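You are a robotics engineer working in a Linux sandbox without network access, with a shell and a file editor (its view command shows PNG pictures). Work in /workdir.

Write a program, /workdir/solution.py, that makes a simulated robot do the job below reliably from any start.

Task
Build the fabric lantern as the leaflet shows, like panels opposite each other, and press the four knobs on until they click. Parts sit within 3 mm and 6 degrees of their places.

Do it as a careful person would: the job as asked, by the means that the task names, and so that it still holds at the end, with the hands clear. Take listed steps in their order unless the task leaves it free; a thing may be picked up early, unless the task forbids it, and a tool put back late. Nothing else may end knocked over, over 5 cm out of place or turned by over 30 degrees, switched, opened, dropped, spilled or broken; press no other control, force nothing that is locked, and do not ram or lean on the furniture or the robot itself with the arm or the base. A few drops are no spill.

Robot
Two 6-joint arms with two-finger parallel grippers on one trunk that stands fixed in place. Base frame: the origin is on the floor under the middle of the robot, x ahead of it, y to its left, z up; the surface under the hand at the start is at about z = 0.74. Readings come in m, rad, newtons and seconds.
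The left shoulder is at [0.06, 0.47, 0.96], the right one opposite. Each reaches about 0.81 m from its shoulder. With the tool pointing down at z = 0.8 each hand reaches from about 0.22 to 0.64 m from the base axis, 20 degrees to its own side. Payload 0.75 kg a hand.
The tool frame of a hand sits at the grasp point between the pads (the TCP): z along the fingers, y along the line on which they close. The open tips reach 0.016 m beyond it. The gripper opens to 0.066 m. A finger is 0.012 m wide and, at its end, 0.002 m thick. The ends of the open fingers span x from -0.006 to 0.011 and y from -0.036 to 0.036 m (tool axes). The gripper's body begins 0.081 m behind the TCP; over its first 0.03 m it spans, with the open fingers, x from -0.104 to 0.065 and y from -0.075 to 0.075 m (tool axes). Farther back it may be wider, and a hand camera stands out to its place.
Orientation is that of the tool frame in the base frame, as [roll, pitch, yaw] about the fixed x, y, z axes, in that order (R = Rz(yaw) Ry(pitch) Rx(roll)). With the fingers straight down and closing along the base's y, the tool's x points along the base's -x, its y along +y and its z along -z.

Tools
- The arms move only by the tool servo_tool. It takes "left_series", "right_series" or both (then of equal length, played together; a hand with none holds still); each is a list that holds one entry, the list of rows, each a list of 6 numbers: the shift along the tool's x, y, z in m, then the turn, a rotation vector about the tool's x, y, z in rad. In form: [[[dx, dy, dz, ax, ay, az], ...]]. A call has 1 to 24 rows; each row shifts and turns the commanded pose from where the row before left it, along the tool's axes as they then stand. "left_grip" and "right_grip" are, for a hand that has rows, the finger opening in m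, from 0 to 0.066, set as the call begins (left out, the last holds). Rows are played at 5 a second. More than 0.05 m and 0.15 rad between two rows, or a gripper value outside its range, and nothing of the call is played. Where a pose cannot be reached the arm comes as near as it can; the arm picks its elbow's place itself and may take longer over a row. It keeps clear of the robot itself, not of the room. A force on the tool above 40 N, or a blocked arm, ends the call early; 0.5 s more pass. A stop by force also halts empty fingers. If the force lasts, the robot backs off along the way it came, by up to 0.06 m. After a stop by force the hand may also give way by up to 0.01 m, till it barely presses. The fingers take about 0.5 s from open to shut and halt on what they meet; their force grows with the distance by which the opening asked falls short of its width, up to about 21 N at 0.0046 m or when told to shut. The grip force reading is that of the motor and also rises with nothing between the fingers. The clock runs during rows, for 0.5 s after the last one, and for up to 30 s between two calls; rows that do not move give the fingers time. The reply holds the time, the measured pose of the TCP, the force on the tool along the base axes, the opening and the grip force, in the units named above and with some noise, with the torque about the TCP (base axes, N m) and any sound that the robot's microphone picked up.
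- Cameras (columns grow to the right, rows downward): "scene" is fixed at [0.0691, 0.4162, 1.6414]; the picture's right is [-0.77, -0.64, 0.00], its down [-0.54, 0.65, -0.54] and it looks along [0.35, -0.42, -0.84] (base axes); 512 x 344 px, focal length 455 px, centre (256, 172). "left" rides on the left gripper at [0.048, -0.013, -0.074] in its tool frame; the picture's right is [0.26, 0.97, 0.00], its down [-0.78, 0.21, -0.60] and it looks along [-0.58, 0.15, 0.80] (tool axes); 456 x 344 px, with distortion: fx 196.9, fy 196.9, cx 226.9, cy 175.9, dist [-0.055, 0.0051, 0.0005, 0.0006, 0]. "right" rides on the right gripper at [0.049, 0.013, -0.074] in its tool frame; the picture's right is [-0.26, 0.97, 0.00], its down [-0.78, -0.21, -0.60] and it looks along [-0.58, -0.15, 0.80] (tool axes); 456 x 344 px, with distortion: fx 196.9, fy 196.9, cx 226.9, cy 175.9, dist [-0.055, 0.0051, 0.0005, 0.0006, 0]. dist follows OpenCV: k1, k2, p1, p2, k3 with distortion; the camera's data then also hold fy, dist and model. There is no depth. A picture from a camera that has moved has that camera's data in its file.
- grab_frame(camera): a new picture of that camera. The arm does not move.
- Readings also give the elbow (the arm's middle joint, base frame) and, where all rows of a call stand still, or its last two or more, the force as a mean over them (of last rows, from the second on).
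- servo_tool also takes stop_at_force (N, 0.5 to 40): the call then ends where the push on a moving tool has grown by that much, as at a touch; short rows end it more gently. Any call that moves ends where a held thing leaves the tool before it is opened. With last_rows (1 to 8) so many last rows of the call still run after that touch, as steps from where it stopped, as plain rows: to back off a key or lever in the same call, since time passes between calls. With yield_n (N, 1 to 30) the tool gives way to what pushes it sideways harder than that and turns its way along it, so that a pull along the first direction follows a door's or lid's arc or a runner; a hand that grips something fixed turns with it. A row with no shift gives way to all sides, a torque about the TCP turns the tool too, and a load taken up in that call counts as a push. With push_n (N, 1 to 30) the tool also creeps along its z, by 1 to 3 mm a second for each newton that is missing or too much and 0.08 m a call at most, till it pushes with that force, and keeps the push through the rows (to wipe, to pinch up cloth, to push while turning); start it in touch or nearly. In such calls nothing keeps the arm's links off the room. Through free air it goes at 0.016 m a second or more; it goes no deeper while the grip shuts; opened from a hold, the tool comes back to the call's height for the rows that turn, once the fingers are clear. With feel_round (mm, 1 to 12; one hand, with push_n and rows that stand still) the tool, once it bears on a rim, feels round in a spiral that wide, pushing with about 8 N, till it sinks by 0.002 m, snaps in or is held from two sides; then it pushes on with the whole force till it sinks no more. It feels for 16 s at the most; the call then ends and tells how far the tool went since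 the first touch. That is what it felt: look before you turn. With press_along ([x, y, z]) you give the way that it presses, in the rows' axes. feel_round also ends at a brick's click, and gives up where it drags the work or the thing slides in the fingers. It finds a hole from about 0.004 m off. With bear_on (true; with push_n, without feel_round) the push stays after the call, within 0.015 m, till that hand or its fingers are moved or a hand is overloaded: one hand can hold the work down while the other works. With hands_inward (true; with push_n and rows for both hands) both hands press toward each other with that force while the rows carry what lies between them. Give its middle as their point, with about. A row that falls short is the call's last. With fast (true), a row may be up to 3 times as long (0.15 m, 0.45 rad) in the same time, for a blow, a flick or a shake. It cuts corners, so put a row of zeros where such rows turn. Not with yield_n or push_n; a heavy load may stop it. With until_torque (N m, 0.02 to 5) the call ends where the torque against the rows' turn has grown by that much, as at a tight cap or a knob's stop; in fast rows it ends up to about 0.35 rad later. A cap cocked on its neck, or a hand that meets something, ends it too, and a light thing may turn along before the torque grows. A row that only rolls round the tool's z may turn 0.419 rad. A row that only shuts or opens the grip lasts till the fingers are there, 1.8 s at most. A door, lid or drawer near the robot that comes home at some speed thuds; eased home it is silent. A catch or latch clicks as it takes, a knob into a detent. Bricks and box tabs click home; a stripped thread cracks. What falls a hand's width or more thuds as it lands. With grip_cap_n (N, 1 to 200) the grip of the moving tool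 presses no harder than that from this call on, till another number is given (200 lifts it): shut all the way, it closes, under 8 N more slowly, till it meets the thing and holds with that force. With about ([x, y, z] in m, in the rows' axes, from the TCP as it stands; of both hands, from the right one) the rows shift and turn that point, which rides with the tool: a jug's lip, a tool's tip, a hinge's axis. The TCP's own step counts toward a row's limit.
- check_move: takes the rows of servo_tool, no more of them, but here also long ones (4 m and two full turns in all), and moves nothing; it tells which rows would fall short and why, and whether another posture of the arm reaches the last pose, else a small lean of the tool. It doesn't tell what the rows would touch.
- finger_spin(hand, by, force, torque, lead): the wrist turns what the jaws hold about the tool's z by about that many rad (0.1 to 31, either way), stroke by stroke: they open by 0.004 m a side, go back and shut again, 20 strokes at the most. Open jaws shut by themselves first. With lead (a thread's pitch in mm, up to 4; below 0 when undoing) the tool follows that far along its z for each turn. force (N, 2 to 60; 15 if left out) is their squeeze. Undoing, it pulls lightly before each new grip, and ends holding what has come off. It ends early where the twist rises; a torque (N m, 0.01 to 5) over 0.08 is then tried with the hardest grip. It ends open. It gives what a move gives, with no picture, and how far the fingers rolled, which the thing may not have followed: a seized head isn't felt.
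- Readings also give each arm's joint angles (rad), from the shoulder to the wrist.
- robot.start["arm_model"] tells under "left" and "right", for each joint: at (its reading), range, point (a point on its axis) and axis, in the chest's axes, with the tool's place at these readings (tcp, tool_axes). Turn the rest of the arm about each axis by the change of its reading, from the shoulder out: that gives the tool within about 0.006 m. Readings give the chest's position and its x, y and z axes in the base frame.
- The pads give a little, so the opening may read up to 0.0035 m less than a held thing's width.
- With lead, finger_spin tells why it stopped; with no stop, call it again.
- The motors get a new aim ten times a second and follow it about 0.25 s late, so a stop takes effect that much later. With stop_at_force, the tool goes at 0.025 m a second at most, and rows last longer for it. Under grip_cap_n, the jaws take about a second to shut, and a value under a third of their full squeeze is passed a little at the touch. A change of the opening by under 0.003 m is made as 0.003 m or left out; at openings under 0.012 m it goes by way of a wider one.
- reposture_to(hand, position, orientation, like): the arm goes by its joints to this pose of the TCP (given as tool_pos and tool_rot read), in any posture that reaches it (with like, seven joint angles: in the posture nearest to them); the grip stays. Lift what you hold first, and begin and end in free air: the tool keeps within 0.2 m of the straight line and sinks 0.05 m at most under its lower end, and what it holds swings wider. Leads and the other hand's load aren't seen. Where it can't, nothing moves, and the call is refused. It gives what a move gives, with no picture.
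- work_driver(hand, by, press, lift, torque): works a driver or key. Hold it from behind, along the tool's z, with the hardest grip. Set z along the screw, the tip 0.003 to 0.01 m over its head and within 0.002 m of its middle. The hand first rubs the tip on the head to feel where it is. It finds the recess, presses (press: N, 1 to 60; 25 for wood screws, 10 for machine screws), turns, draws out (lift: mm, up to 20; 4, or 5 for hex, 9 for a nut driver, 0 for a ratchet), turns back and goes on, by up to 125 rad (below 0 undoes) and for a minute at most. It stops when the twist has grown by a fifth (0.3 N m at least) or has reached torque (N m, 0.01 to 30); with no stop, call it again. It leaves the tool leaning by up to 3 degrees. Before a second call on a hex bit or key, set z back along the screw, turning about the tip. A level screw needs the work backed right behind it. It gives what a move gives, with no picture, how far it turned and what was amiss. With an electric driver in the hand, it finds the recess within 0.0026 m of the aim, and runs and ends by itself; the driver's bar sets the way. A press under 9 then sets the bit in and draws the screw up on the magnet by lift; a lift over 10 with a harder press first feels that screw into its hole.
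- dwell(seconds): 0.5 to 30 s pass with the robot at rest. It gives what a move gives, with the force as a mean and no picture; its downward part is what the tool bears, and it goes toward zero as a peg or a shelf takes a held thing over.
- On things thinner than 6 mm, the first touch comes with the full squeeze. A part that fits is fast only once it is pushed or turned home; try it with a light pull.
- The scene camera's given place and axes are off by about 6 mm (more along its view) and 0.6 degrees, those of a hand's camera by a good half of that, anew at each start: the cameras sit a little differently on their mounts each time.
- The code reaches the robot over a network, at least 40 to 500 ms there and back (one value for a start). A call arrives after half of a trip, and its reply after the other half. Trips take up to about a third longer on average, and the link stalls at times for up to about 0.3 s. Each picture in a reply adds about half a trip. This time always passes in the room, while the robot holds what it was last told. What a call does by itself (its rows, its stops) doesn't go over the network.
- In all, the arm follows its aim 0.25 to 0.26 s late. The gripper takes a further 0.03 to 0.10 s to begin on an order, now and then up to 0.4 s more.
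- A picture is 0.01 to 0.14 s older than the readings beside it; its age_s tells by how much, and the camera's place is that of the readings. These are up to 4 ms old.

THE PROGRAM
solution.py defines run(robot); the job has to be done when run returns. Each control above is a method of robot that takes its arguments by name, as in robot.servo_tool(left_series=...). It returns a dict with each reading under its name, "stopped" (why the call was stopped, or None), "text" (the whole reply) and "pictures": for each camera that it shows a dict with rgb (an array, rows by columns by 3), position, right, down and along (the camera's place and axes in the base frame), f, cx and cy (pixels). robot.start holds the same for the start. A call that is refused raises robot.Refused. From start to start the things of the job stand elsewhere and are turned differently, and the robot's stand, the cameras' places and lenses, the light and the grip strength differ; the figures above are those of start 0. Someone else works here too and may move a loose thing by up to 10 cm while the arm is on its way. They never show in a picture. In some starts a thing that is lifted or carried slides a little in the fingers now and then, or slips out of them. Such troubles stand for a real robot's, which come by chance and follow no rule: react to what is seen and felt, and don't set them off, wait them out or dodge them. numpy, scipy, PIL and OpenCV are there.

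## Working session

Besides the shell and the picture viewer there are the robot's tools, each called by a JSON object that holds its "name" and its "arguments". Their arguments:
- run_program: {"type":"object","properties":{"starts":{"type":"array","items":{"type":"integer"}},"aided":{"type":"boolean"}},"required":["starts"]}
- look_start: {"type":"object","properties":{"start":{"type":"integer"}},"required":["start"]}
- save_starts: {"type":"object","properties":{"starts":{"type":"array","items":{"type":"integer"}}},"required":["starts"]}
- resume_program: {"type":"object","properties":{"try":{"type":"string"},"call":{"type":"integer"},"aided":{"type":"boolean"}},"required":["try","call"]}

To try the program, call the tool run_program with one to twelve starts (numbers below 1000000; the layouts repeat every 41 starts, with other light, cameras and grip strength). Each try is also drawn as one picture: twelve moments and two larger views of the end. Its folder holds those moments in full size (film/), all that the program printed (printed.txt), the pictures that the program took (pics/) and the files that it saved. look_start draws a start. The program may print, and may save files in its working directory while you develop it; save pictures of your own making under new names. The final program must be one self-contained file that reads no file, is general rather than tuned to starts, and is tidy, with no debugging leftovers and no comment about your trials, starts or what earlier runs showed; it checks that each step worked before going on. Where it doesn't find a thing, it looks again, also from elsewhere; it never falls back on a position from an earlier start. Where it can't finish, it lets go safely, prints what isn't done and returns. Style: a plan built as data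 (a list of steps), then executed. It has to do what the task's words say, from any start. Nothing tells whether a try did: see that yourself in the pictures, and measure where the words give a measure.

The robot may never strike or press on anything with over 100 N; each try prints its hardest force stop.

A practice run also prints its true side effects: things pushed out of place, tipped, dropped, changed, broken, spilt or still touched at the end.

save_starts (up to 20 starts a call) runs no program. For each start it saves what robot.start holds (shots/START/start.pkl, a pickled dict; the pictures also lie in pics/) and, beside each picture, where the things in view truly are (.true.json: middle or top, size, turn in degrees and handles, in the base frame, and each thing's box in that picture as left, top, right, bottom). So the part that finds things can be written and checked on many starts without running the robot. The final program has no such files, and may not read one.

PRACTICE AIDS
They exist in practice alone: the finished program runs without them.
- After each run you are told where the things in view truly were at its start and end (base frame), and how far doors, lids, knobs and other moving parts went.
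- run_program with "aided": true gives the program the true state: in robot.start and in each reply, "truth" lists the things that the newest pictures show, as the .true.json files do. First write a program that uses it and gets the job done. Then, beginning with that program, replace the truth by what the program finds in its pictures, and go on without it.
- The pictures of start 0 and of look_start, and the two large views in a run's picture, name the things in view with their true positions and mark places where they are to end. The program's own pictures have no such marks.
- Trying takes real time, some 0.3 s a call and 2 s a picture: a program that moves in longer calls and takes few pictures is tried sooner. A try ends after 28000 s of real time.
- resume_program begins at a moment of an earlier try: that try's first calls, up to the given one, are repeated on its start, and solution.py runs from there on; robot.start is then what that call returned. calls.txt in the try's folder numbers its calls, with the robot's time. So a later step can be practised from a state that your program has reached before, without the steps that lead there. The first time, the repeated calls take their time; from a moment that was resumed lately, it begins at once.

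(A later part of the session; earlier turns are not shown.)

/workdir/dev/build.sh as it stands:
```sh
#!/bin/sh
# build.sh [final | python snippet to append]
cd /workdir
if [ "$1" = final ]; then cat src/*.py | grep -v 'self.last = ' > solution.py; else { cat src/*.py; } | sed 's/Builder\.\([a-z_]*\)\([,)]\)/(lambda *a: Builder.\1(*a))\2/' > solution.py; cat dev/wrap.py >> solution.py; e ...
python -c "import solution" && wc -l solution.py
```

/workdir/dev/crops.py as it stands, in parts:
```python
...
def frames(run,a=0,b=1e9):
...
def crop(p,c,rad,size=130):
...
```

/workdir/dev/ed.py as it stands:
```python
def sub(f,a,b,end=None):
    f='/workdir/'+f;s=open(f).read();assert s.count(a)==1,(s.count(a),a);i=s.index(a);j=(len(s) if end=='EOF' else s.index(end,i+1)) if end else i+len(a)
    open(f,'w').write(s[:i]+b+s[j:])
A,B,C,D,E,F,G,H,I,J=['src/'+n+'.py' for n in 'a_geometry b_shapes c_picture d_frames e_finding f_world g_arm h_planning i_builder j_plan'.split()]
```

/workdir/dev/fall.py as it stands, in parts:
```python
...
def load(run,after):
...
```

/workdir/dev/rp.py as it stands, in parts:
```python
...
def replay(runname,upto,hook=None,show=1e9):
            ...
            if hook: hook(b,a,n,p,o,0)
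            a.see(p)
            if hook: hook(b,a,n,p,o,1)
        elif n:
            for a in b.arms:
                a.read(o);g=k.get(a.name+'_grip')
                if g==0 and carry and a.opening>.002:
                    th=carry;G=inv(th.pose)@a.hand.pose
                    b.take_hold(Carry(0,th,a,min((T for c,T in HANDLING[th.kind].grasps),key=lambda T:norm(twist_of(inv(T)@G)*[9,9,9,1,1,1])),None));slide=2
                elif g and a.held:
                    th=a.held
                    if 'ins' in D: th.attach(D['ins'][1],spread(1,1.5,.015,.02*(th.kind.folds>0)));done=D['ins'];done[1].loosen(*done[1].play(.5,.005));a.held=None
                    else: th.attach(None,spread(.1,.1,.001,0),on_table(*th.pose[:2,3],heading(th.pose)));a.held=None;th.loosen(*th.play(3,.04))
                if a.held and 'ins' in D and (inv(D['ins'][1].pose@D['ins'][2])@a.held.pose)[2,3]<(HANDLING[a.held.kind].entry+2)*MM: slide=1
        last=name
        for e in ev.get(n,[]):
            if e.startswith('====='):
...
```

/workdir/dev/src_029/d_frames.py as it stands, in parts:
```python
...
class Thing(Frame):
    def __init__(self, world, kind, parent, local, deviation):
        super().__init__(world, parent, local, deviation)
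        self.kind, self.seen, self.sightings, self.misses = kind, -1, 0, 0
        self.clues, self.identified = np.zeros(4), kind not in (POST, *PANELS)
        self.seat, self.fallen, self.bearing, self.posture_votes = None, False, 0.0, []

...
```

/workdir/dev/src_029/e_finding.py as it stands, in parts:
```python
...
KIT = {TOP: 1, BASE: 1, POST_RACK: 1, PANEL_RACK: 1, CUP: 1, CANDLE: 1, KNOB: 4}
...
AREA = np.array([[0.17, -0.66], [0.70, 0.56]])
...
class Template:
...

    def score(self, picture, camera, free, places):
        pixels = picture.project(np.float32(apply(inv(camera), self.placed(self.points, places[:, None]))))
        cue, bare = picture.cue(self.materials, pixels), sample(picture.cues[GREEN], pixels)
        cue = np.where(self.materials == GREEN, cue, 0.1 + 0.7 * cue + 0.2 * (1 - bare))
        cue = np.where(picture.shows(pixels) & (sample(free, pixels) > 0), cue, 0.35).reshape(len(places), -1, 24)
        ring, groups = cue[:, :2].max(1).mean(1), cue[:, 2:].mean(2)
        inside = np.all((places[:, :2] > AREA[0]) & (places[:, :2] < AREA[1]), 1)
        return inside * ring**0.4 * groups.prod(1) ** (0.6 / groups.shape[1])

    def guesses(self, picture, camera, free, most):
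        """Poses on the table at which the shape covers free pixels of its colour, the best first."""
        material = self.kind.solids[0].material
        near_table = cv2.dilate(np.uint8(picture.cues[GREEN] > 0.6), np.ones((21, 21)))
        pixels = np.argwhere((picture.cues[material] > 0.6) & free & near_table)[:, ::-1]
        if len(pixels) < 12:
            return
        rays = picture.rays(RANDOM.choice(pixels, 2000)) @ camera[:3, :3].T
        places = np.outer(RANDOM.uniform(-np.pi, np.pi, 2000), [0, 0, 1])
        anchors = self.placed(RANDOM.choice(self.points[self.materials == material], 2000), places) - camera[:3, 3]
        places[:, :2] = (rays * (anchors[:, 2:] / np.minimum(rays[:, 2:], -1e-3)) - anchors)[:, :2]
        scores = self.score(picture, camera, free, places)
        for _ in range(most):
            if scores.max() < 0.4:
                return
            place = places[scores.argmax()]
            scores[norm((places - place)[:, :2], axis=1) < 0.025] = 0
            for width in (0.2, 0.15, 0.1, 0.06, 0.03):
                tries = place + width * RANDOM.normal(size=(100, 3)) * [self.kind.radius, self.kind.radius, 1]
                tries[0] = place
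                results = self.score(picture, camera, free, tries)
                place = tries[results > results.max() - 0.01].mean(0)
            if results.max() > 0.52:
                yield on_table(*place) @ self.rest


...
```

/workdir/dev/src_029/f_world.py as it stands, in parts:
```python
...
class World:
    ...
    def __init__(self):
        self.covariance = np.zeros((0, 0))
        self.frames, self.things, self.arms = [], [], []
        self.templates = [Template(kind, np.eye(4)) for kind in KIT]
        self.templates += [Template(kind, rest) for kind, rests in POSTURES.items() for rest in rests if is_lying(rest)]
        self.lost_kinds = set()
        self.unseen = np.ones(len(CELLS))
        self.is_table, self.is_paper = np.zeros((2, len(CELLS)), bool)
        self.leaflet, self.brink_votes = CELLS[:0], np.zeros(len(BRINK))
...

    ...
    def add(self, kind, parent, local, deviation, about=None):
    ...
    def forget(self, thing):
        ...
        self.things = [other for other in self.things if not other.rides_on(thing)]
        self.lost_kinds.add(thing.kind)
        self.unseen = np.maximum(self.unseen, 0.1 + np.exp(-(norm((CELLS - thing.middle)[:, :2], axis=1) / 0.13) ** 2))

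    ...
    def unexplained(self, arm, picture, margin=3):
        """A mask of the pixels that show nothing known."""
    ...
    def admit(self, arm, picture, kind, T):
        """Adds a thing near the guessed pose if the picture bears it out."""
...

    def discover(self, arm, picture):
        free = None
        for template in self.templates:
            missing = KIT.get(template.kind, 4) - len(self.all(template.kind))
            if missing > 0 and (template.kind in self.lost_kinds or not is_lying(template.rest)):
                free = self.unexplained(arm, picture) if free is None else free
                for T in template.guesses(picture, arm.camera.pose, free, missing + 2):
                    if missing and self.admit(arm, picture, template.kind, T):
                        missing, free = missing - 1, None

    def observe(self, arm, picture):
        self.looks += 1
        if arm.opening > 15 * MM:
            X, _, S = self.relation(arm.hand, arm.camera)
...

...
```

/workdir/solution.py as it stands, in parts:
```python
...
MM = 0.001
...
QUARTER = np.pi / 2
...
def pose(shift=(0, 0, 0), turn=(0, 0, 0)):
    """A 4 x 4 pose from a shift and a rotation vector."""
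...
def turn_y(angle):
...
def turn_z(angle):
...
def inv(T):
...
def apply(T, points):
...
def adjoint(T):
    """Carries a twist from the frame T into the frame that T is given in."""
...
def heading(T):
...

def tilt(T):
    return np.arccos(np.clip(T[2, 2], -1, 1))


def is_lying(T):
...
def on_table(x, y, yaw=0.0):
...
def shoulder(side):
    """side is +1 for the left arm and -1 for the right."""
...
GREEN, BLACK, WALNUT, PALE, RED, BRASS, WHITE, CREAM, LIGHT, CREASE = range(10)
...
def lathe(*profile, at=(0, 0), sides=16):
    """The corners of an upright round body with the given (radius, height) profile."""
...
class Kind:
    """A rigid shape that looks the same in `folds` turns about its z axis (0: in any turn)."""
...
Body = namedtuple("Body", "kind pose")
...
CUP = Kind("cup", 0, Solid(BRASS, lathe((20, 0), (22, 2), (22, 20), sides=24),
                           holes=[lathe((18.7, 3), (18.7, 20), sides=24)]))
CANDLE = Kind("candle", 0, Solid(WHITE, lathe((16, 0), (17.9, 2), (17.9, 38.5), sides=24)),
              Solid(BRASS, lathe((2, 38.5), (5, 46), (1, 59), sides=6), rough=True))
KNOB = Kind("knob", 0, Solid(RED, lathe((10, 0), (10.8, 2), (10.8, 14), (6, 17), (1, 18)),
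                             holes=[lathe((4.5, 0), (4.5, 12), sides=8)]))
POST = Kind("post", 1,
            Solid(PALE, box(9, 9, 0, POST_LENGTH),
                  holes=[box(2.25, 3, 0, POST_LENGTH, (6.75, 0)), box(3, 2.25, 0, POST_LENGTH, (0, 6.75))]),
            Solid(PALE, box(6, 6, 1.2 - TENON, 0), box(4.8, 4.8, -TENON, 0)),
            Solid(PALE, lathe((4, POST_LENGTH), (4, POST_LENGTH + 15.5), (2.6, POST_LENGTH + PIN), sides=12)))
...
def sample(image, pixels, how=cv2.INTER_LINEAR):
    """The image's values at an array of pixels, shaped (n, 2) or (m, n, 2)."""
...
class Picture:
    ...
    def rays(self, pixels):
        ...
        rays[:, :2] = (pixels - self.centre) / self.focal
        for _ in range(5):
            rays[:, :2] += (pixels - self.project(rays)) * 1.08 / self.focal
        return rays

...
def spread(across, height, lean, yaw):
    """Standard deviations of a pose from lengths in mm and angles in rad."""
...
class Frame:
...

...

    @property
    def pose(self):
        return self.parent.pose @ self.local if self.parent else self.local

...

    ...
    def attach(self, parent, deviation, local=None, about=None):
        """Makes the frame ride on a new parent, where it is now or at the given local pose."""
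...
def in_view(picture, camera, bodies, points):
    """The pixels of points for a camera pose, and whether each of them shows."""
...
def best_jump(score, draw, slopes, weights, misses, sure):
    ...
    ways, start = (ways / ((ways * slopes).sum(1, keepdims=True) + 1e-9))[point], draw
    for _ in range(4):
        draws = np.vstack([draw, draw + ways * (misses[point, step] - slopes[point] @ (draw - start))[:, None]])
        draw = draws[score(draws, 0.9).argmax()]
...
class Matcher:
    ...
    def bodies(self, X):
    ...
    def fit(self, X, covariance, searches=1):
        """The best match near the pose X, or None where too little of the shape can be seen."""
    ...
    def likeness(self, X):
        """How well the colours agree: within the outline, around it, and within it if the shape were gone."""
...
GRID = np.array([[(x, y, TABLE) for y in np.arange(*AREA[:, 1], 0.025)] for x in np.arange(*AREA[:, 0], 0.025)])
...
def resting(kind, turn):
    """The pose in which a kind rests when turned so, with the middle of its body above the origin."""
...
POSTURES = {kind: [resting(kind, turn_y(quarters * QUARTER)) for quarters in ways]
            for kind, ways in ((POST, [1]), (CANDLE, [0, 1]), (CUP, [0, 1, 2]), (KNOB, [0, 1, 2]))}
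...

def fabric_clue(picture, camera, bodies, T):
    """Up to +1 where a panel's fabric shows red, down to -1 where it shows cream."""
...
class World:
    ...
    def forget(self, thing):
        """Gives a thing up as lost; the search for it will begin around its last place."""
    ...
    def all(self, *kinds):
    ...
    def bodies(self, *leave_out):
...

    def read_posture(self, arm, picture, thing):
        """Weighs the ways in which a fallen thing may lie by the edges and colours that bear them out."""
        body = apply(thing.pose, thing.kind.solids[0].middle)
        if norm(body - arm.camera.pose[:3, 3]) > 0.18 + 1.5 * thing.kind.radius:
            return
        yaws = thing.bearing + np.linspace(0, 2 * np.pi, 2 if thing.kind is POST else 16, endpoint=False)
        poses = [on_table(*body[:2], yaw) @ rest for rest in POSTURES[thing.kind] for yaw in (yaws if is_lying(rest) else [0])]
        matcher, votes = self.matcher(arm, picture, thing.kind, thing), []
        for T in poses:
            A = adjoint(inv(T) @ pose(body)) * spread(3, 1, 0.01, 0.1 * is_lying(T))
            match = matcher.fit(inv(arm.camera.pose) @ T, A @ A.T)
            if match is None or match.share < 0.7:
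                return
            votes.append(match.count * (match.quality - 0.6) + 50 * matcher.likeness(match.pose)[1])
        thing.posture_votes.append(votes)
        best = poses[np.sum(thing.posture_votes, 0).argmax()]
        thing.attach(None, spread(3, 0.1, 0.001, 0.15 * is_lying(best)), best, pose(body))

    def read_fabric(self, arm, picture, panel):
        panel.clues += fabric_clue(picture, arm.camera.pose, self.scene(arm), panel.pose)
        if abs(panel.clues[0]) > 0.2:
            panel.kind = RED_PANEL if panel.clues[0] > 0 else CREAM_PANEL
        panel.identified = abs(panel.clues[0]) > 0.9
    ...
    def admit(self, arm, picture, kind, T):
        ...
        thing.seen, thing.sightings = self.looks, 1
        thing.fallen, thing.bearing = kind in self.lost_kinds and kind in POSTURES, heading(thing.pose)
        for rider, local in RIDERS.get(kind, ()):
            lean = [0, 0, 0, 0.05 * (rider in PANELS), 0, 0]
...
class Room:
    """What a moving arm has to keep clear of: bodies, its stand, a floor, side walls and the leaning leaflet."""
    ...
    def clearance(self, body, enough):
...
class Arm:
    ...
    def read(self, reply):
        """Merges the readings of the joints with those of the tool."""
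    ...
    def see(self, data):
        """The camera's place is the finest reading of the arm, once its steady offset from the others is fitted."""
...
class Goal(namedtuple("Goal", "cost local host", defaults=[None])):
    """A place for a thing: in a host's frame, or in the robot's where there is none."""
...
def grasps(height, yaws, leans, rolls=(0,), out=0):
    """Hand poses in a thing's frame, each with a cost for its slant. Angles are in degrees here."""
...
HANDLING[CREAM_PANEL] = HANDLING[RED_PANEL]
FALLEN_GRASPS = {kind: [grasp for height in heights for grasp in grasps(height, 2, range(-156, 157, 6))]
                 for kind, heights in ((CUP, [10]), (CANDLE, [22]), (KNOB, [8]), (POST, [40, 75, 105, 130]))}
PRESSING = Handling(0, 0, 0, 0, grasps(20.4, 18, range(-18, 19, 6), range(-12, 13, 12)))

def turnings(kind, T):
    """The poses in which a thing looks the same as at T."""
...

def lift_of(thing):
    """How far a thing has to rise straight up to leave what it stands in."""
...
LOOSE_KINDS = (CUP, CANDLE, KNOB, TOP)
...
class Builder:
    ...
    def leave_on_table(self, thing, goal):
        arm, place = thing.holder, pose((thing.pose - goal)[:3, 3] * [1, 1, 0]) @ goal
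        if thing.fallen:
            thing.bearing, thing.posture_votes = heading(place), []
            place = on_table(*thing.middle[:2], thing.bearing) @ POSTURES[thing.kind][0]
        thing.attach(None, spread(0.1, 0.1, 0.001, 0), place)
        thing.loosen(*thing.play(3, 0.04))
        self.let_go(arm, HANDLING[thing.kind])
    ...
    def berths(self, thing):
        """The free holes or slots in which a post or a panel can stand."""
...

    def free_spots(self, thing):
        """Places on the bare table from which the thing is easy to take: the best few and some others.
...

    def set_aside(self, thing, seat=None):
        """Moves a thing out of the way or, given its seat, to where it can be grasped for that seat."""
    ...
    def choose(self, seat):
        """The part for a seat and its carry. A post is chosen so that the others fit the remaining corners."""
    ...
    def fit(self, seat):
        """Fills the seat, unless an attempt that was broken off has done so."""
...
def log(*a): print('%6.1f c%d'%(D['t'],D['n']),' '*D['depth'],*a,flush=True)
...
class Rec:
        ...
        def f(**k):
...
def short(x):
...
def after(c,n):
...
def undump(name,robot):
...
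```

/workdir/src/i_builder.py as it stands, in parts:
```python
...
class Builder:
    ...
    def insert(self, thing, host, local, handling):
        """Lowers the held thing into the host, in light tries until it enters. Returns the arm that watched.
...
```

```bash
cd /workdir && cat > /tmp/e.py <<'EOF'
exec(open('dev/ed.py').read())
sub(H,'''FALLEN_GRASPS = {kind''','''FALLEN_GRASPS = {kind: [grasp for height in heights for grasp in grasps(height, yaws, range(-156, 157, 6))]
                 for kind, yaws, heights in ((CUP, 2, [10]), (CANDLE, 2, [22]), (KNOB, 2, [8]), (POST, 4, [45, 75, 105, 130]))}
# How a fallen part may be let go: aslant so that it tips upright, else on its side, else upside down as it was.
RELEASES = {kind: [Goal(cost, resting(kind, turn_y(slant))) for cost, slant in ((6, 0.35), (20, QUARTER), (26, 1.88), (45, np.pi))]
            for kind in (CUP, CANDLE, KNOB)}
RELEASES[POST] = [Goal(25, T) for T in POSTURES[POST][0] @ [turn_z(side * QUARTER) for side in range(4)]]
''','PRESSING = Handling')
sub(H,'''def lift_of(thing):''','''def reach_to(point):
    """How far a point lies from the nearer shoulder, as seen from above."""
    return min(norm((point - shoulder(side))[:2]) for side in (1, -1))


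def lift_of(thing):''')
sub(I,'''    def free_spots(self, thing):''','''    def free_spots(self, thing, room):
        """Spots on the bare table from which the thing is easy to take: the best few and some others."""
        tall = Room(self.world, [t.body for t in self.world.all(POST, *PANELS) if t is not thing], -np.inf)
        bare = cv2.erode(np.uint8(self.world.is_table).reshape(GRID.shape[:2]), np.ones((3, 1)), borderValue=0)
        spots = []
        for cell in GRID[bare > 0]:
            body = Body(thing.kind, on_table(*cell[:2], heading(thing.pose)))
            spare = room.clearance(body, 0.05)
            if spare > 0.02 and reach_to(cell) < 0.58 and cell[0] > 0.24:
                crowding = 40 * (0.05 - spare) + 30 * (0.1 - tall.clearance(body, 0.1))
                stretch = 10 * max(reach_to(cell) - 0.5, 0) + 2 * (norm((cell - shoulder(-1))[:2]) > 0.58)
                spots.append(Goal(crowding + stretch + 4 * norm(cell - thing.middle), body.pose))
        spots.sort(key=lambda spot: spot.cost)
        return spots[:6] + spots[6::len(spots) // 12 + 1]

    def resting_places(self, thing):
        """Where and how a thing may be put down. One that stays fallen is to come within easy reach."""
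        room = Room(self.world, self.world.bodies(thing) + self.keep_clear, -np.inf)
        spots = self.free_spots(thing, room)
        if thing.kind in LOOSE_KINDS:
            goals = [Goal(spot.cost, T) for spot in spots for T in turnings(thing.kind, spot.pose)]
        else:
            goals = self.berths(thing)
        for spot, yaw, release in itertools.product(spots, np.arange(-3, 3.1, 0.5), RELEASES[thing.kind] if thing.fallen else ()):
            T = on_table(*spot.pose[:2, 3], yaw) @ release.pose
            unhandy = (tilt(T) > 1) * (2 * abs(yaw) + 60 * abs(reach_to(spot.pose[:3, 3]) - 0.42))
            if room.clearance(Body(thing.kind, T), 0.02) > 0.015 and T[0, 3] > self.world.table_edge:
                goals.append(Goal(spot.cost + release.cost + unhandy, T))
        return goals

''','    def set_aside(')
sub(I,'''        if thing.fallen:
            thing.bearing, thing.posture_votes = heading(place), []
            place = on_table(*thing.middle[:2], thing.bearing) @ POSTURES[thing.kind][0]
        thing.attach(None, spread(0.1, 0.1, 0.001, 0), place)
''','''        if thing.fallen:
            place = on_table(*thing.middle[:2], bearing(place)) @ POSTURES[thing.kind][0]
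            thing.tumble(place)
        thing.attach(None, spread(0.1, 0.1, 0.001, 0), place)
''')
sub(A,'''def tilt(T):''','''def bearing(T):
    """The direction in which the z axis leans."""
    return np.arctan2(T[1, 2], T[0, 2])


def tilt(T):''')
sub(D,'''    @property
    def posture_unknown(self):''','''    def tumble(self, T):
        """Admits that the thing, which is about at T, may lie in any way."""
        self.fallen, self.bearing, self.posture_votes = True, bearing(T), []
        self.clues, self.identified = np.zeros(4), self.kind is not POST

    @property
    def posture_unknown(self):''')
sub(F,'''        thing.fallen, thing.bearing = kind in self.lost_kinds and kind in POSTURES, heading(thing.pose)
''','''        if kind in self.lost_kinds and kind in POSTURES:
            thing.tumble(thing.pose)
''')
sub(F,'''    def read_posture(self''','''    def read_posture(self, arm, picture, thing):
        """Weighs the ways in which a fallen thing may lie by the edges, colours and marks that bear them out."""
        middle, camera = apply(thing.pose, thing.kind.solids[0].middle), arm.camera.pose
        if norm(middle - camera[:3, 3]) > 0.18 + 1.5 * thing.kind.radius:
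            return
        yaws = thing.bearing + np.linspace(0, 2 * np.pi, 2 if thing.kind is POST else 16, endpoint=False)
        poses = [on_table(*middle[:2], yaw) @ rest for rest in POSTURES[thing.kind]
                 for yaw in (yaws if is_lying(rest) else [0])]
        matcher, votes = self.matcher(arm, picture, thing.kind, thing), []
        for T in poses:
            A = adjoint(inv(T) @ pose(middle)) * spread(3, 1, 0.01, 0.1 * is_lying(T))
            match = matcher.fit(inv(camera) @ T, A @ A.T)
            if match is None or match.share < 0.7:
                return
            votes.append(match.count * (match.quality - 0.6) + 50 * matcher.likeness(match.pose)[1]
                         + 8 * mark_clue(picture, matcher.bodies(match.pose)) + 2 * (tilt(T) < 1))
        thing.posture_votes.append(votes)
        best = poses[np.sum(thing.posture_votes, 0).argmax()]
        thing.attach(None, spread(3, 0.1, 0.001, 0.15 * is_lying(best)), best, pose(middle))
        thing.fallen = thing.posture_unknown or tilt(best) > 1

''','    def read_fabric(')
sub(E,'''def fabric_clue(''','''def mark_clue(picture, bodies):
    """Up to +1 where the first body's flame or dark hole shows as it should, down to -1 where it does not."""
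    kind, X = bodies[0]
    rings = lathe((1, 44), (1, 50)) if kind is CANDLE else lathe((2, -0.3), (7.5, -0.3))
    pixels, shows = in_view(picture, np.eye(4), [Body(Kind("", 0, kind.solids[0]), X), *bodies[1:]], apply(X, rings * MM))
    if kind is CANDLE:
        return np.mean(shows * (2 * sample(picture.cues[BRASS] + picture.cues[PALE], pixels) - 1))
    if kind is KNOB and shows.all() and cv2.contourArea(np.float32(pixels[16:])) > 50:
        hole, rim = sample(picture.rgb[..., 0], pixels).reshape(2, -1).mean(1)
        return np.clip((0.8 - hole / rim) / 0.2, -1, 1)
    return 0


def fabric_clue(''')
sub(I,'''        for _ in range(4):
            thing, carry = self.choose(seat)''','''        for _ in range(5):
            thing, carry = self.choose(seat)''')
EOF
python /tmp/e.py && sed -i 's/key=lambda T:norm(twist_of(inv(T)@G)\*\[9,9,9,1,1,1\])),None))/key=lambda T:norm(twist_of(inv(T)@G)*[9,9,9,1,1,1]))]*2,None))/; s/Carry(0,th,a,min(/Carry(0,th,a,*[min(/' dev/rp.py && dev/build.sh '' && cat > dev/post_test.py <<'EOF'
# replays the pictures after a drop from the step's checkpoint
import sys;sys.path[:0]=['/workdir','/workdir/dev']
import solution as S
from solution import *
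from crops import frames
import re,glob
S.log=lambda *a:None;D['quiet']=1
@after(World,'read_posture')
def _(f,s,a,p,t):
    n=len(t.posture_votes);f(s,a,p,t)
    if len(t.posture_votes)>n:
        v=np.array(t.posture_votes[-1]);print('   c%d'%D['n'],short(t),'tilt %.0f be %.0f'%(np.degrees(tilt(t.pose)),np.degrees(bearing(t.pose))),(v-v.max()).round().astype(int))
for run,a,z in [x.split(':') for x in sys.argv[2:]]:
    run=sys.argv[1]+'_start'+run;a,z=int(a),int(z);L=open('runs/%s/log.txt'%run).read()
    ck=max(c for c in (int(re.findall(r'ck(\d+)',f)[0]) for f in glob.glob('runs/%s/ck*'%run)) if c<=a)
    b=undump('runs/%s/ck%d.pkl'%(run,ck),None);w=b.world;A={x.name:x for x in b.arms};rec=pickle.load(open('runs/%s/rec2.pkl'%run,'rb'))[0];print(run,a,z)
    for c,k,p in re.findall(r' c(\d+) +>seize +([a-z ]+)\[(.*?)\]',L):
        if ck<=int(c)<a and w.all(*[t.kind for t in w.things if t.kind.name==k]): w.forget(min([t for t in w.things if t.kind.name==k],key=lambda t:norm(t.middle*1e3-np.array(p.split(),float))))
    for n,h,p,t in frames(run,a,z):
        o=next(r[2] for r in rec[n::-1] if r[0]!='grab_frame');D['n']=n
        for x in b.arms: x.read(o)
        A[h].see(p)
EOF
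OMP_NUM_THREADS=1 python dev/post_test.py 029 25:333:362 30:304:332 29:410:500 26:416:450 27:157:169 27:560:574 25:141:160 26:112:150
```

```text
2305 solution.py
029_start25 333 362
   c337 knob[ 404. -399.  751.] tilt 90 be -152 [  0  -4  -4   0  -7 -11 -14  -9 -16 -13 -16 -12 -18 -23 -22  -9 -10  -8]
   c339 knob[ 401. -400.  749.] tilt 0 be 0 [  0  -4  -3  -5  -6  -8 -14 -15 -14 -16 -17 -16 -18 -11 -13  -7  -5  -9]
   c349 knob[ 386. -195.  749.] tilt 0 be 0 [  0 -15 -16 -19 -17 -18  -5  -9  -7  -6  -6  -6 -13  -8  -8 -19 -21 -11]
   c357 knob[ 386. -196.  749.] tilt 0 be 0 [  0 -21 -15 -12  -7 -16  -3  -3  -6 -11 -10 -11 -11 -22 -15 -17 -13 -10]
   c361 knob[ 386. -196.  749.] tilt 0 be 0 [  0 -20  -9  -8  -9  -7  -4  -2  -1  -8  -5  -8 -11 -15 -12 -10 -12  -9]
029_start30 304 332
   c327 knob[ 466. -149.  749.] tilt 0 be 0 [  0 -15 -16 -20 -24 -21 -19 -19 -21 -21 -14 -11 -11  -8  -8  -8 -13 -13]
   c329 knob[ 466. -149.  749.] tilt 0 be 0 [  0 -12 -10 -18 -23 -16 -16 -17 -18 -11  -8  -7  -9  -6  -7  -8  -7 -11]
   c331 knob[ 466. -149.  749.] tilt 0 be 0 [  0  -6  -8  -8  -8  -6  -7 -17  -8 -14 -19 -21 -22 -16 -15 -18  -7 -11]
029_start29 410 500
   c438 knob[ 286. -255.  749.] tilt 0 be 0 [  0 -17 -20 -19 -18 -19 -13  -9  -8 -10  -7  -4  -7 -11 -11 -13 -17  -9]
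   c452 knob[ 285. -257.  749.] tilt 0 be 0 [  0 -18 -14 -13  -9 -12  -9  -3  -7  -7  -6  -7  -6 -11  -8  -2 -11 -10]
   c454 knob[ 285. -257.  749.] tilt 0 be 0 [  0  -4  -9 -11  -3  -3  -5  -7  -3  -5 -10 -14  -8  -1 -18 -18 -12 -12]
   c491 knob[ 507. -217.  749.] tilt 180 be 0 [ -7 -18 -18  -6  -9 -10 -12  -8 -11 -11 -23  -9 -20 -25 -19 -15 -19   0]
029_start26 416 450
029_start27 157 169
   c161 candle[ 503. -111.  758.] tilt 90 be 51 [-40   0  -1 -31 -40 -37 -36 -43 -15 -13 -14 -46 -42 -43 -44 -47  -1]
   c163 candle[ 505. -114.  758.] tilt 90 be 28 [-29  -1   0 -33 -37 -35 -39 -40  -8  -8  -7 -42 -38 -37 -40 -35   0]
   c169 candle[ 505. -115.  758.] tilt 90 be 28 [-40  -1  -1 -38 -31 -31 -41 -44 -13 -14 -14 -43 -43 -31 -39 -45   0]
029_start27 560 574
   c567 knob[ 379. -266.  751.] tilt 90 be 37 [ -3 -17  -6  -4  -9  -7  -5 -10 -13 -18 -16 -22 -22  -9   0  -3 -15 -17]
   c569 knob[ 380. -265.  751.] tilt 90 be 37 [  0  -6  -3  -7  -7  -6  -7 -11 -20 -16 -15 -15 -23  -2  -3 -10 -12 -12]
   c572 knob[ 380. -264.  749.] tilt 0 be 0 [  0 -12 -13  -9 -22 -14 -10 -19 -18 -20 -11 -11 -12  -5  -4  -5  -8 -14]
029_start25 141 160
   c145 candle[ 316. -199.  758.] tilt 90 be -57 [-52   0  -1 -50 -38 -33 -35 -43 -19 -20 -18 -49 -44 -36 -43 -44  -1]
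   c147 candle[ 316. -199.  758.] tilt 90 be -57 [-48   0  -1 -46 -43 -39 -44 -45 -21 -21 -19 -50 -45 -41 -44 -46   0]
   c149 candle[ 313. -200.  758.] tilt 90 be -79 [-44  -2  -1 -37 -35 -34 -35 -39 -12 -11 -14 -38 -38 -39 -46 -40   0]
029_start26 112 150
```

```bash
cd /workdir && cat > /tmp/e.py <<'EOF'
exec(open('dev/ed.py').read())
sub(D,'''        """Admits that the thing, which is about at T, may lie in any way."""
        self.fallen, self.bearing, self.posture_votes = True, bearing(T), []''','''        """Admits that the thing may lie in any way; the likeliest is as in the pose T."""
        self.fallen, self.likeliest, self.posture_votes = True, T, []''')
sub(D,"self.seat, self.fallen, self.bearing, self.posture_votes = None, False, 0.0, []","self.seat, self.fallen, self.likeliest, self.posture_votes = None, False, None, []")
sub(F,"yaws = thing.bearing +","yaws = bearing(thing.likeliest) +")
sub(F,"+ 8 * mark_clue(picture, matcher.bodies(match.pose)) + 2 * (tilt(T) < 1))","+ 16 * mark_clue(picture, matcher.bodies(match.pose)) + 6 * (tilt(inv(T) @ thing.likeliest) < 0.55))")
sub(I,'''            place = on_table(*thing.middle[:2], bearing(place)) @ POSTURES[thing.kind][0]
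            thing.tumble(place)
''','''            thing.tumble(place)
            place = on_table(*thing.middle[:2], bearing(place)) @ POSTURES[thing.kind][0]
''')
EOF
python /tmp/e.py; cat > /tmp/c.py <<'EOF'
import sys;sys.path.insert(0,'/workdir/dev')
from crops import *
L=[]
for n,h,p,t in frames('029_start26',112,240):
    im,d=crop(p,np.array([413,-95,758])/1e3,.06,200)
    if im is not None: cv2.putText(im,'%d %.0f'%(n,d*1e3),(2,12),0,.4,(0,255,255));L.append(im)
print(len(L));L=L[:10];cv2.imwrite('v/a.png',np.vstack([np.hstack(L[:5]),np.hstack(L[5:10])]))
EOF
python /tmp/c.py
```

```text
39
```

View /workdir/v/a.png

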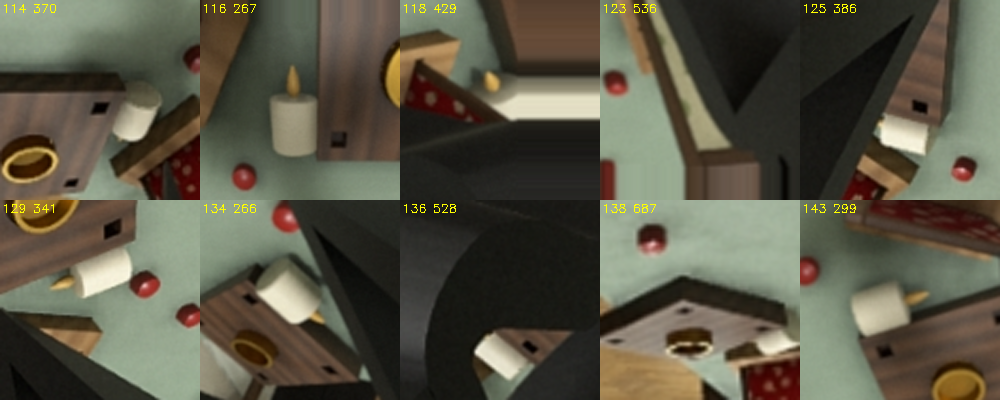

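```bash
cd /workdir && dev/build.sh '' && sed 's/^for run,a,z/@after(Template,"guesses")\ndef _(f,s,*a):\n    G=list(f(s,*a))\n    if s.kind is CANDLE and G: print("c%d"%D["n"],"lying" if is_lying(s.rest) else "up",*[(apply(T,s.kind.middle)[:2]*1e3).round() for T in G])\n    return G\n@after(World,"admit")\ndef _(f,s,a,p,k,T):\n    n=len(FITS);r=f(s,a,p,k,T)\n    if k is CANDLE and FITS[n:] and norm(T[:2,3]-[.413,-.095])<.04: m=FITS[-1][1];print("    ",r,"col %.2f q %.2f share %.2f"%(m.colour,m.quality,m.share),np.array(s.matcher(a,p,k).likeness(m.pose))*100)\n    return r\nfor run,a,z/' dev/post_test.py > /tmp/pt.py; OMP_NUM_THREADS=1 python /tmp/pt.py 029 26:112:165 | head -50
```

```text
2305 solution.py
029_start26 112 165
c114 up [ 693. -265.] [ 699. -158.] [ 689. -258.]
c114 lying [430. -65.] [ 705. -153.] [ 690. -272.]
     False col 0.26 q 0.35 share 0.87 [44.4 69.2 28.6]
c116 up [694. 486.] [ 689. -195.] [694. 477.]
c116 lying [689. 500.] [ 697. -183.] [708. 506.]
c118 up [ 678. -330.] [ 679. -312.] [ 674. -317.]
c118 lying [ 688. -318.] [ 679. -325.] [ 680. -299.]
c121 up [681. 521.] [663. 518.] [625. 520.]
c121 lying [654. 529.] [689. 529.] [525. 521.]
c123 up [ 690. -350.] [ 698. -186.] [ 697. -212.]
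c123 lying [ 695. -349.] [ 695. -356.] [ 696. -349.]
c125 up [ 696. -154.] [ 684. -279.] [ 697. -115.]
c125 lying [ 684. -275.] [701. -80.] [ 693. -167.]
c127 up [282. 418.] [672. 536.] [503. 532.]
c127 lying [268. 443.] [311. 518.] [286. 428.]
c129 up [ 691. -169.] [ 695. -135.] [ 687. -153.]
c129 lying [ 693. -154.] [ 690. -182.] [ 694. -116.]
c131 up [ 686. -325.] [ 686. -329.] [ 687. -320.]
c131 lying [ 687. -327.] [ 697. -330.] [ 698. -317.]
c134 up [564. 495.] [473. 495.] [499. 493.]
c134 lying [462. 486.] [513. 495.] [570. 497.]
c136 up [692. -50.] [690. -50.] [696. -56.]
c136 lying [691. -69.] [709. -49.] [703. -77.]
c138 up [ 491. -444.] [ 467. -445.] [ 516. -444.]
c138 lying [ 485. -551.] [ 453. -522.] [435.   7.]
c143 up [377. 465.] [ 694. -164.] [339. 459.]
c143 lying [412. 498.] [442. 507.] [380. 508.]
c145 up [ 696. -340.] [ 694. -316.] [ 699. -182.]
c145 lying [ 706. -340.] [ 701. -203.] [ 692. -316.]
c147 up [ 691. -167.] [ 692. -112.] [694. -88.]
c147 lying [ 689. -179.] [ 687. -287.] [ 700. -122.]
c149 up [644. 222.]
c151 up [ 434. -351.] [ 346. -359.] [ 382. -366.]
c153 up [563. 193.] [435. 303.] [311. 186.]
c155 up [ 696. -117.] [ 692. -103.] [689. -95.]
c155 lying [ 690. -135.] [708. -97.] [699. -82.]
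c157 up [336. 502.] [320. 496.] [313. 469.]
c157 lying [348. 506.] [324. 510.] [316. 501.]
c159 up [ 691. -118.] [692. -88.] [ 680. -276.]
c159 lying [ 692. -142.] [ 690. -164.] [ 702. -111.]
c161 up [ 698. -171.] [ 694. -189.] [ 699. -141.]
c161 lying [ 679. -290.] [ 697. -195.] [ 700. -153.]
c163 up [ 674. -332.] [ 695. -130.] [ 680. -336.]
c163 lying [ 666. -300.] [ 695. -118.] [ 687. -335.]
c165 up [696. -85.] [ 697. -116.] [688. -93.]
c165 lying [ 694. -116.] [ 688. -121.] [685. -90.]
```

```bash
cd /workdir && cat > /tmp/e.py <<'EOF'
exec(open('dev/ed.py').read())
sub(F,"        self.lost_kinds = set()\n","        self.lost_around = {}\n")
sub(F,"        self.lost_kinds.add(thing.kind)\n","        self.lost_around[thing.kind] = np.clip(thing.middle[:2] + [[-0.13], [0.13]], AREA[0], AREA[1] - 0.05)\n")
sub(F,"if kind in self.lost_kinds and kind in POSTURES","if kind in self.lost_around and kind in POSTURES")
sub(F,'''    def discover(self''','''    def discover(self, arm, picture):
        """Searches a picture for what is missing. A lost thing may be lying, and gets a second search nearby."""
        free = None
        for template, nearby in itertools.product(self.templates, (True, False)):
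            kind, missing = template.kind, KIT.get(template.kind, 4) - len(self.all(template.kind))
            if missing > 0 and (kind in self.lost_around or not (nearby or is_lying(template.rest))):
                free = self.unexplained(arm, picture) if free is None else free
                area = self.lost_around[kind] if nearby else AREA
                for T in template.guesses(picture, arm.camera.pose, free, area, missing + 2):
                    if missing and self.admit(arm, picture, kind, T):
                        missing, free = missing - 1, None

''','    def observe(')
sub(E,"def score(self, picture, camera, free, places):","def score(self, picture, camera, free, area, places):")
sub(E,"(places[:, :2] > AREA[0]) & (places[:, :2] < AREA[1])","(places[:, :2] > area[0]) & (places[:, :2] < area[1])")
sub(E,"def guesses(self, picture, camera, free, most):","def guesses(self, picture, camera, free, area, most):")
sub(E,"Poses on the table at which","Poses in the area at which")
sub(E,"self.score(picture, camera, free, places)","self.score(picture, camera, free, area, places)")
sub(E,"self.score(picture, camera, free, tries)","self.score(picture, camera, free, area, tries)")
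EOF
python /tmp/e.py; grep -n lost_kinds src/*; dev/build.sh "$(cat dev/rig2.py)
dropper([CANDLE,POST,KNOB,KNOB],1);short_plan();ATTEMPTS=4;LIMIT[0]=2200"
```

```text
2328 solution.py
```

{"name": "run_program", "arguments": {"starts": [25,26,27,29,30,31], "aided": true}}

```text
start 25: the program ran to its end; ended at 1318 s after 674 calls; force stops 0; side effects: none; picture: runs/030_start25/film.png
truly, at the start (base frame, m): lantern base middle [0.43, -0.02, 0.752], turned -90.0 degrees; brass candle cup middle [0.261, 0.067, 0.75], turned 108.0 degrees; battery candle middle [0.297, -0.271, 0.769], turned -111.0 degrees; grooved post middle [0.488, 0.275, 0.835], turned -156.0 degrees; red lantern panel middle [0.449, -0.182, 0.815], turned 8.0 degrees; grooved post middle [0.509, 0.227, 0.835], turned 114.0 degrees; cream lantern panel middle [0.454, -0.223, 0.815], turned 8.0 degrees; grooved post middle [0.53, 0.18, 0.835], turned 114.0 degrees; red lantern panel middle [0.461, -0.271, 0.815], turned 8.0 degrees; grooved post middle [0.55, 0.132, 0.835], turned -156.0 degrees; cream lantern panel middle [0.468, -0.324, 0.815], turned 8.0 degrees; lantern top frame middle [0.349, 0.277, 0.768], turned 107.0 degrees; red knob middle [0.283, -0.093, 0.749], turned 33.0 degrees; red knob middle [0.231, -0.117, 0.749], turned 90.0 degrees; red knob middle [0.549, 0.025, 0.749], turned 76.0 degrees; red knob middle [0.302, -0.003, 0.749], turned -139.0 degrees
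truly, at the end (base frame, m): lantern base middle [0.288, -0.069, 0.752], turned -69.0 degrees; brass candle cup middle [0.289, -0.069, 0.767], turned 157.0 degrees; battery candle middle [0.288, -0.069, 0.79], turned 133.0 degrees; grooved post middle [0.259, -0.133, 0.835], turned 21.0 degrees; red lantern panel middle [0.449, -0.182, 0.815], turned 8.0 degrees; grooved post middle [0.224, -0.04, 0.835], turned -69.0 degrees; cream lantern panel middle [0.454, -0.223, 0.815], turned 8.0 degrees; grooved post middle [0.317, -0.004, 0.835], turned -159.0 degrees; red lantern panel middle [0.461, -0.269, 0.815], turned 8.0 degrees; grooved post middle [0.353, -0.097, 0.835], turned 111.0 degrees; cream lantern panel middle [0.468, -0.325, 0.815], turned 8.0 degrees; lantern top frame middle [0.349, 0.277, 0.768], turned 107.0 degrees; red knob middle [0.466, -0.307, 0.775], turned 135.0 degrees; red knob middle [0.316, -0.004, 0.924], turned -167.0 degrees; red knob middle [0.259, -0.133, 0.924], turned 44.0 degrees; red knob middle [0.353, -0.097, 0.924], turned -52.0 degrees

start 26: the program ran to its end; ended at 1016 s after 559 calls; force stops 0; side effects: none; picture: runs/030_start26/film.png
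truly, at the start (base frame, m): lantern base middle [0.396, 0.037, 0.752], turned -175.0 degrees; brass candle cup middle [0.387, -0.508, 0.75], turned 109.0 degrees; battery candle middle [0.567, -0.08, 0.769], turned 66.0 degrees; grooved post middle [0.632, 0.191, 0.835], turned 177.0 degrees; red lantern panel middle [0.404, -0.178, 0.815], turned -1.0 degrees; grooved post middle [0.629, 0.139, 0.835], turned 87.0 degrees; cream lantern panel middle [0.403, -0.22, 0.815], turned -1.0 degrees; grooved post middle [0.626, 0.087, 0.835], turned 87.0 degrees; red lantern panel middle [0.402, -0.268, 0.815], turned -1.0 degrees; grooved post middle [0.623, 0.035, 0.835], turned 177.0 degrees; cream lantern panel middle [0.401, -0.322, 0.815], turned -1.0 degrees; lantern top frame middle [0.43, 0.304, 0.768], turned -36.0 degrees; red knob middle [0.544, 0.128, 0.749], turned -92.0 degrees; red knob middle [0.564, -0.134, 0.749], turned -52.0 degrees; red knob middle [0.372, 0.147, 0.749], turned 156.0 degrees; red knob middle [0.424, -0.079, 0.749], turned 136.0 degrees
truly, at the end (base frame, m): lantern base middle [0.342, -0.059, 0.752], turned -150.0 degrees; brass candle cup middle [0.343, -0.059, 0.767], turned -176.0 degrees; battery candle middle [0.343, -0.058, 0.79], turned -48.0 degrees; grooved post middle [0.411, -0.078, 0.835], turned 119.0 degrees; red lantern panel middle [0.404, -0.178, 0.815], turned -1.0 degrees; grooved post middle [0.323, -0.127, 0.835], turned 29.0 degrees; cream lantern panel middle [0.403, -0.22, 0.815], turned -1.0 degrees; grooved post middle [0.274, -0.04, 0.835], turned -60.0 degrees; red lantern panel middle [0.402, -0.268, 0.815], turned -1.0 degrees; grooved post middle [0.361, 0.009, 0.835], turned -151.0 degrees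; cream lantern panel middle [0.401, -0.322, 0.815], turned -1.0 degrees; red knob middle [0.411, -0.078, 0.924], turned -155.0 degrees; red knob middle [0.361, 0.009, 0.924], turned -88.0 degrees; red knob middle [0.323, -0.127, 0.924], turned -81.0 degrees; red knob middle [0.275, -0.04, 0.924], turned -70.0 degrees; panel block middle [0.403, -0.247, 0.752], turned -91.0 degrees

start 27: the program ran to its end; ended at 1774 s after 887 calls; force stops 0; side effects: lantern knob0 on the floor; lantern knob1 on the floor; picture: runs/030_start27/film.png
truly, at the start (base frame, m): lantern base middle [0.577, -0.068, 0.752], turned -91.0 degrees; brass candle cup middle [0.354, -0.375, 0.75], turned 93.0 degrees; battery candle middle [0.521, -0.21, 0.769], turned -170.0 degrees; grooved post middle [0.562, 0.241, 0.835], turned 171.0 degrees; red lantern panel middle [0.583, -0.28, 0.815], turned -2.0 degrees; grooved post middle [0.553, 0.19, 0.835], turned 81.0 degrees; cream lantern panel middle [0.581, -0.322, 0.815], turned -2.0 degrees; grooved post middle [0.545, 0.138, 0.835], turned 81.0 degrees; red lantern panel middle [0.579, -0.37, 0.815], turned -2.0 degrees; grooved post middle [0.536, 0.087, 0.835], turned 171.0 degrees; cream lantern panel middle [0.577, -0.424, 0.815], turned -2.0 degrees; lantern top frame middle [0.396, 0.177, 0.768], turned 65.0 degrees; red knob middle [0.384, -0.121, 0.749], turned 76.0 degrees; red knob middle [0.406, 0.013, 0.749], turned 121.0 degrees; red knob middle [0.418, 0.332, 0.749], turned -125.0 degrees; red knob middle [0.43, -0.195, 0.749], turned 83.0 degrees
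truly, at the end (base frame, m): lantern base middle [0.341, -0.082, 0.752], turned -64.0 degrees; brass candle cup middle [0.342, -0.083, 0.767], turned 130.0 degrees; battery candle middle [0.342, -0.082, 0.79], turned 37.0 degrees; grooved post middle [0.275, -0.058, 0.835], turned -64.0 degrees; red lantern panel middle [0.583, -0.28, 0.815], turned -2.0 degrees; grooved post middle [0.318, -0.149, 0.835], turned 26.0 degrees; cream lantern panel middle [0.581, -0.322, 0.815], turned -2.0 degrees; grooved post middle [0.365, -0.015, 0.835], turned -154.0 degrees; red lantern panel middle [0.579, -0.37, 0.815], turned -2.0 degrees; grooved post middle [0.408, -0.105, 0.835], turned 115.0 degrees; cream lantern panel middle [0.577, -0.424, 0.815], turned -2.0 degrees; lantern top frame middle [0.395, 0.177, 0.768], turned 64.0 degrees; red knob middle [0.318, -0.148, 0.924], turned -33.0 degrees; red knob middle [0.408, -0.105, 0.924], turned 95.0 degrees

start 29: the program ran to its end; ended at 1391 s after 715 calls; force stops 0; side effects: none; picture: runs/030_start29/film.png
truly, at the start (base frame, m): lantern base middle [0.501, -0.022, 0.752], turned 15.0 degrees; brass candle cup middle [0.35, -0.103, 0.75], turned 93.0 degrees; battery candle middle [0.285, 0.019, 0.769], turned 107.0 degrees; grooved post middle [0.478, 0.268, 0.835], turned -170.0 degrees; red lantern panel middle [0.417, -0.217, 0.815], turned 10.0 degrees; grooved post middle [0.487, 0.217, 0.835], turned 100.0 degrees; cream lantern panel middle [0.424, -0.258, 0.815], turned 10.0 degrees; grooved post middle [0.496, 0.166, 0.835], turned 100.0 degrees; red lantern panel middle [0.432, -0.306, 0.815], turned 10.0 degrees; grooved post middle [0.505, 0.115, 0.835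], turned -170.0 degrees; cream lantern panel middle [0.441, -0.359, 0.815], turned 10.0 degrees; lantern top frame middle [0.326, 0.342, 0.768], turned 176.0 degrees; red knob middle [0.292, -0.137, 0.749], turned -91.0 degrees; red knob middle [0.371, 0.032, 0.749], turned 98.0 degrees; red knob middle [0.318, 0.101, 0.749], turned -10.0 degrees; red knob middle [0.233, 0.149, 0.749], turned 10.0 degrees
truly, at the end (base frame, m): lantern base middle [0.287, -0.072, 0.752], turned 21.0 degrees; brass candle cup middle [0.287, -0.073, 0.767], turned 92.0 degrees; battery candle middle [0.287, -0.072, 0.79], turned 77.0 degrees; grooved post middle [0.222, -0.043, 0.835], turned -68.0 degrees; red lantern panel middle [0.415, -0.208, 0.815], turned 10.0 degrees; grooved post middle [0.316, -0.008, 0.835], turned -159.0 degrees; cream lantern panel middle [0.425, -0.267, 0.815], turned 10.0 degrees; grooved post middle [0.258, -0.136, 0.835], turned 21.0 degrees; red lantern panel middle [0.432, -0.306, 0.815], turned 10.0 degrees; grooved post middle [0.352, -0.101, 0.835], turned 111.0 degrees; cream lantern panel middle [0.441, -0.359, 0.815], turned 10.0 degrees; lantern top frame middle [0.326, 0.342, 0.768], turned 176.0 degrees; red knob middle [0.335, -0.142, 0.751], turned -42.0 degrees; red knob middle [0.316, -0.007, 0.924], turned 141.0 degrees; red knob middle [0.351, -0.101, 0.924], turned 72.0 degrees; red knob middle [0.259, -0.136, 0.924], turned 116.0 degrees

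start 30: the program ran to its end; ended at 1298 s after 692 calls; force stops 0; side effects: none; picture: runs/030_start30/film.png
truly, at the start (base frame, m): lantern base middle [0.28, -0.004, 0.752], turned -19.0 degrees; brass candle cup middle [0.233, -0.283, 0.75], turned 128.0 degrees; battery candle middle [0.471, -0.107, 0.769], turned -35.0 degrees; grooved post middle [0.548, 0.249, 0.835], turned 171.0 degrees; red lantern panel middle [0.466, -0.298, 0.815], turned -20.0 degrees; grooved post middle [0.54, 0.198, 0.835], turned 81.0 degrees; cream lantern panel middle [0.452, -0.337, 0.815], turned -20.0 degrees; grooved post middle [0.531, 0.146, 0.835], turned 81.0 degrees; red lantern panel middle [0.436, -0.382, 0.815], turned -20.0 degrees; grooved post middle [0.523, 0.095, 0.835], turned 171.0 degrees; cream lantern panel middle [0.418, -0.433, 0.815], turned -20.0 degrees; lantern top frame middle [0.353, 0.198, 0.768], turned -108.0 degrees; red knob middle [0.401, -0.117, 0.749], turned 141.0 degrees; red knob middle [0.293, -0.125, 0.749], turned -72.0 degrees; red knob middle [0.447, 0.34, 0.749], turned 126.0 degrees; red knob middle [0.531, -0.212, 0.749], turned -81.0 degrees
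truly, at the end (base frame, m): lantern base middle [0.286, -0.07, 0.752], turned 23.0 degrees; brass candle cup middle [0.286, -0.071, 0.767], turned 30.0 degrees; battery candle middle [0.285, -0.071, 0.79], turned -149.0 degrees; grooved post middle [0.351, -0.097, 0.835], turned 113.0 degrees; red lantern panel middle [0.466, -0.298, 0.815], turned -20.0 degrees; grooved post middle [0.259, -0.136, 0.835], turned 23.0 degrees; cream lantern panel middle [0.452, -0.337, 0.815], turned -20.0 degrees; grooved post middle [0.529, 0.126, 0.773], turned 38.0 degrees; red lantern panel middle [0.436, -0.382, 0.815], turned -20.0 degrees; grooved post middle [0.22, -0.043, 0.835], turned -67.0 degrees; cream lantern panel middle [0.418, -0.433, 0.815], turned -20.0 degrees; lantern top frame middle [0.353, 0.198, 0.768], turned -108.0 degrees; red knob middle [0.352, -0.097, 0.924], turned 106.0 degrees; red knob middle [0.221, -0.043, 0.924], turned -148.0 degrees; red knob middle [0.313, -0.005, 0.773], turned 87.0 degrees; red knob middle [0.259, -0.136, 0.924], turned -56.0 degrees

start 31: the program ran to its end; ended at 1053 s after 544 calls; force stops 0; side effects: none; picture: runs/030_start31/film.png
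truly, at the start (base frame, m): lantern base middle [0.476, -0.125, 0.752], turned 145.0 degrees; brass candle cup middle [0.323, 0.039, 0.75], turned 19.0 degrees; battery candle middle [0.234, -0.291, 0.769], turned 1.0 degrees; grooved post middle [0.497, 0.275, 0.835], turned -162.0 degrees; red lantern panel middle [0.418, -0.311, 0.815], turned -24.0 degrees; grooved post middle [0.513, 0.225, 0.835], turned 108.0 degrees; cream lantern panel middle [0.401, -0.349, 0.815], turned -24.0 degrees; grooved post middle [0.529, 0.175, 0.835], turned 108.0 degrees; red lantern panel middle [0.381, -0.393, 0.815], turned -24.0 degrees; grooved post middle [0.544, 0.126, 0.835], turned -162.0 degrees; cream lantern panel middle [0.359, -0.442, 0.815], turned -24.0 degrees; lantern top frame middle [0.358, 0.206, 0.768], turned -167.0 degrees; red knob middle [0.474, 0.059, 0.749], turned -9.0 degrees; red knob middle [0.216, 0.001, 0.749], turned 91.0 degrees; red knob middle [0.247, 0.158, 0.749], turned 74.0 degrees; red knob middle [0.31, -0.045, 0.749], turned 100.0 degrees
truly, at the end (base frame, m): lantern base middle [0.286, -0.072, 0.752], turned 111.0 degrees; brass candle cup middle [0.287, -0.072, 0.767], turned -35.0 degrees; battery candle middle [0.206, -0.22, 0.758], turned -154.0 degrees; grooved post middle [0.222, -0.043, 0.835], turned -68.0 degrees; red lantern panel middle [0.418, -0.311, 0.815], turned -24.0 degrees; grooved post middle [0.258, -0.137, 0.835], turned 21.0 degrees; cream lantern panel middle [0.401, -0.349, 0.815], turned -24.0 degrees; red lantern panel middle [0.381, -0.393, 0.815], turned -24.0 degrees; grooved post middle [0.351, -0.1, 0.835], turned 111.0 degrees; cream lantern panel middle [0.359, -0.442, 0.815], turned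 -24.0 degrees; lantern top frame middle [0.358, 0.206, 0.768], turned -167.0 degrees; red knob middle [0.221, -0.043, 0.924], turned -98.0 degrees; red knob middle [0.258, -0.136, 0.924], turned 51.0 degrees; panel block middle [0.39, -0.374, 0.752], turned -114.0 degrees
```

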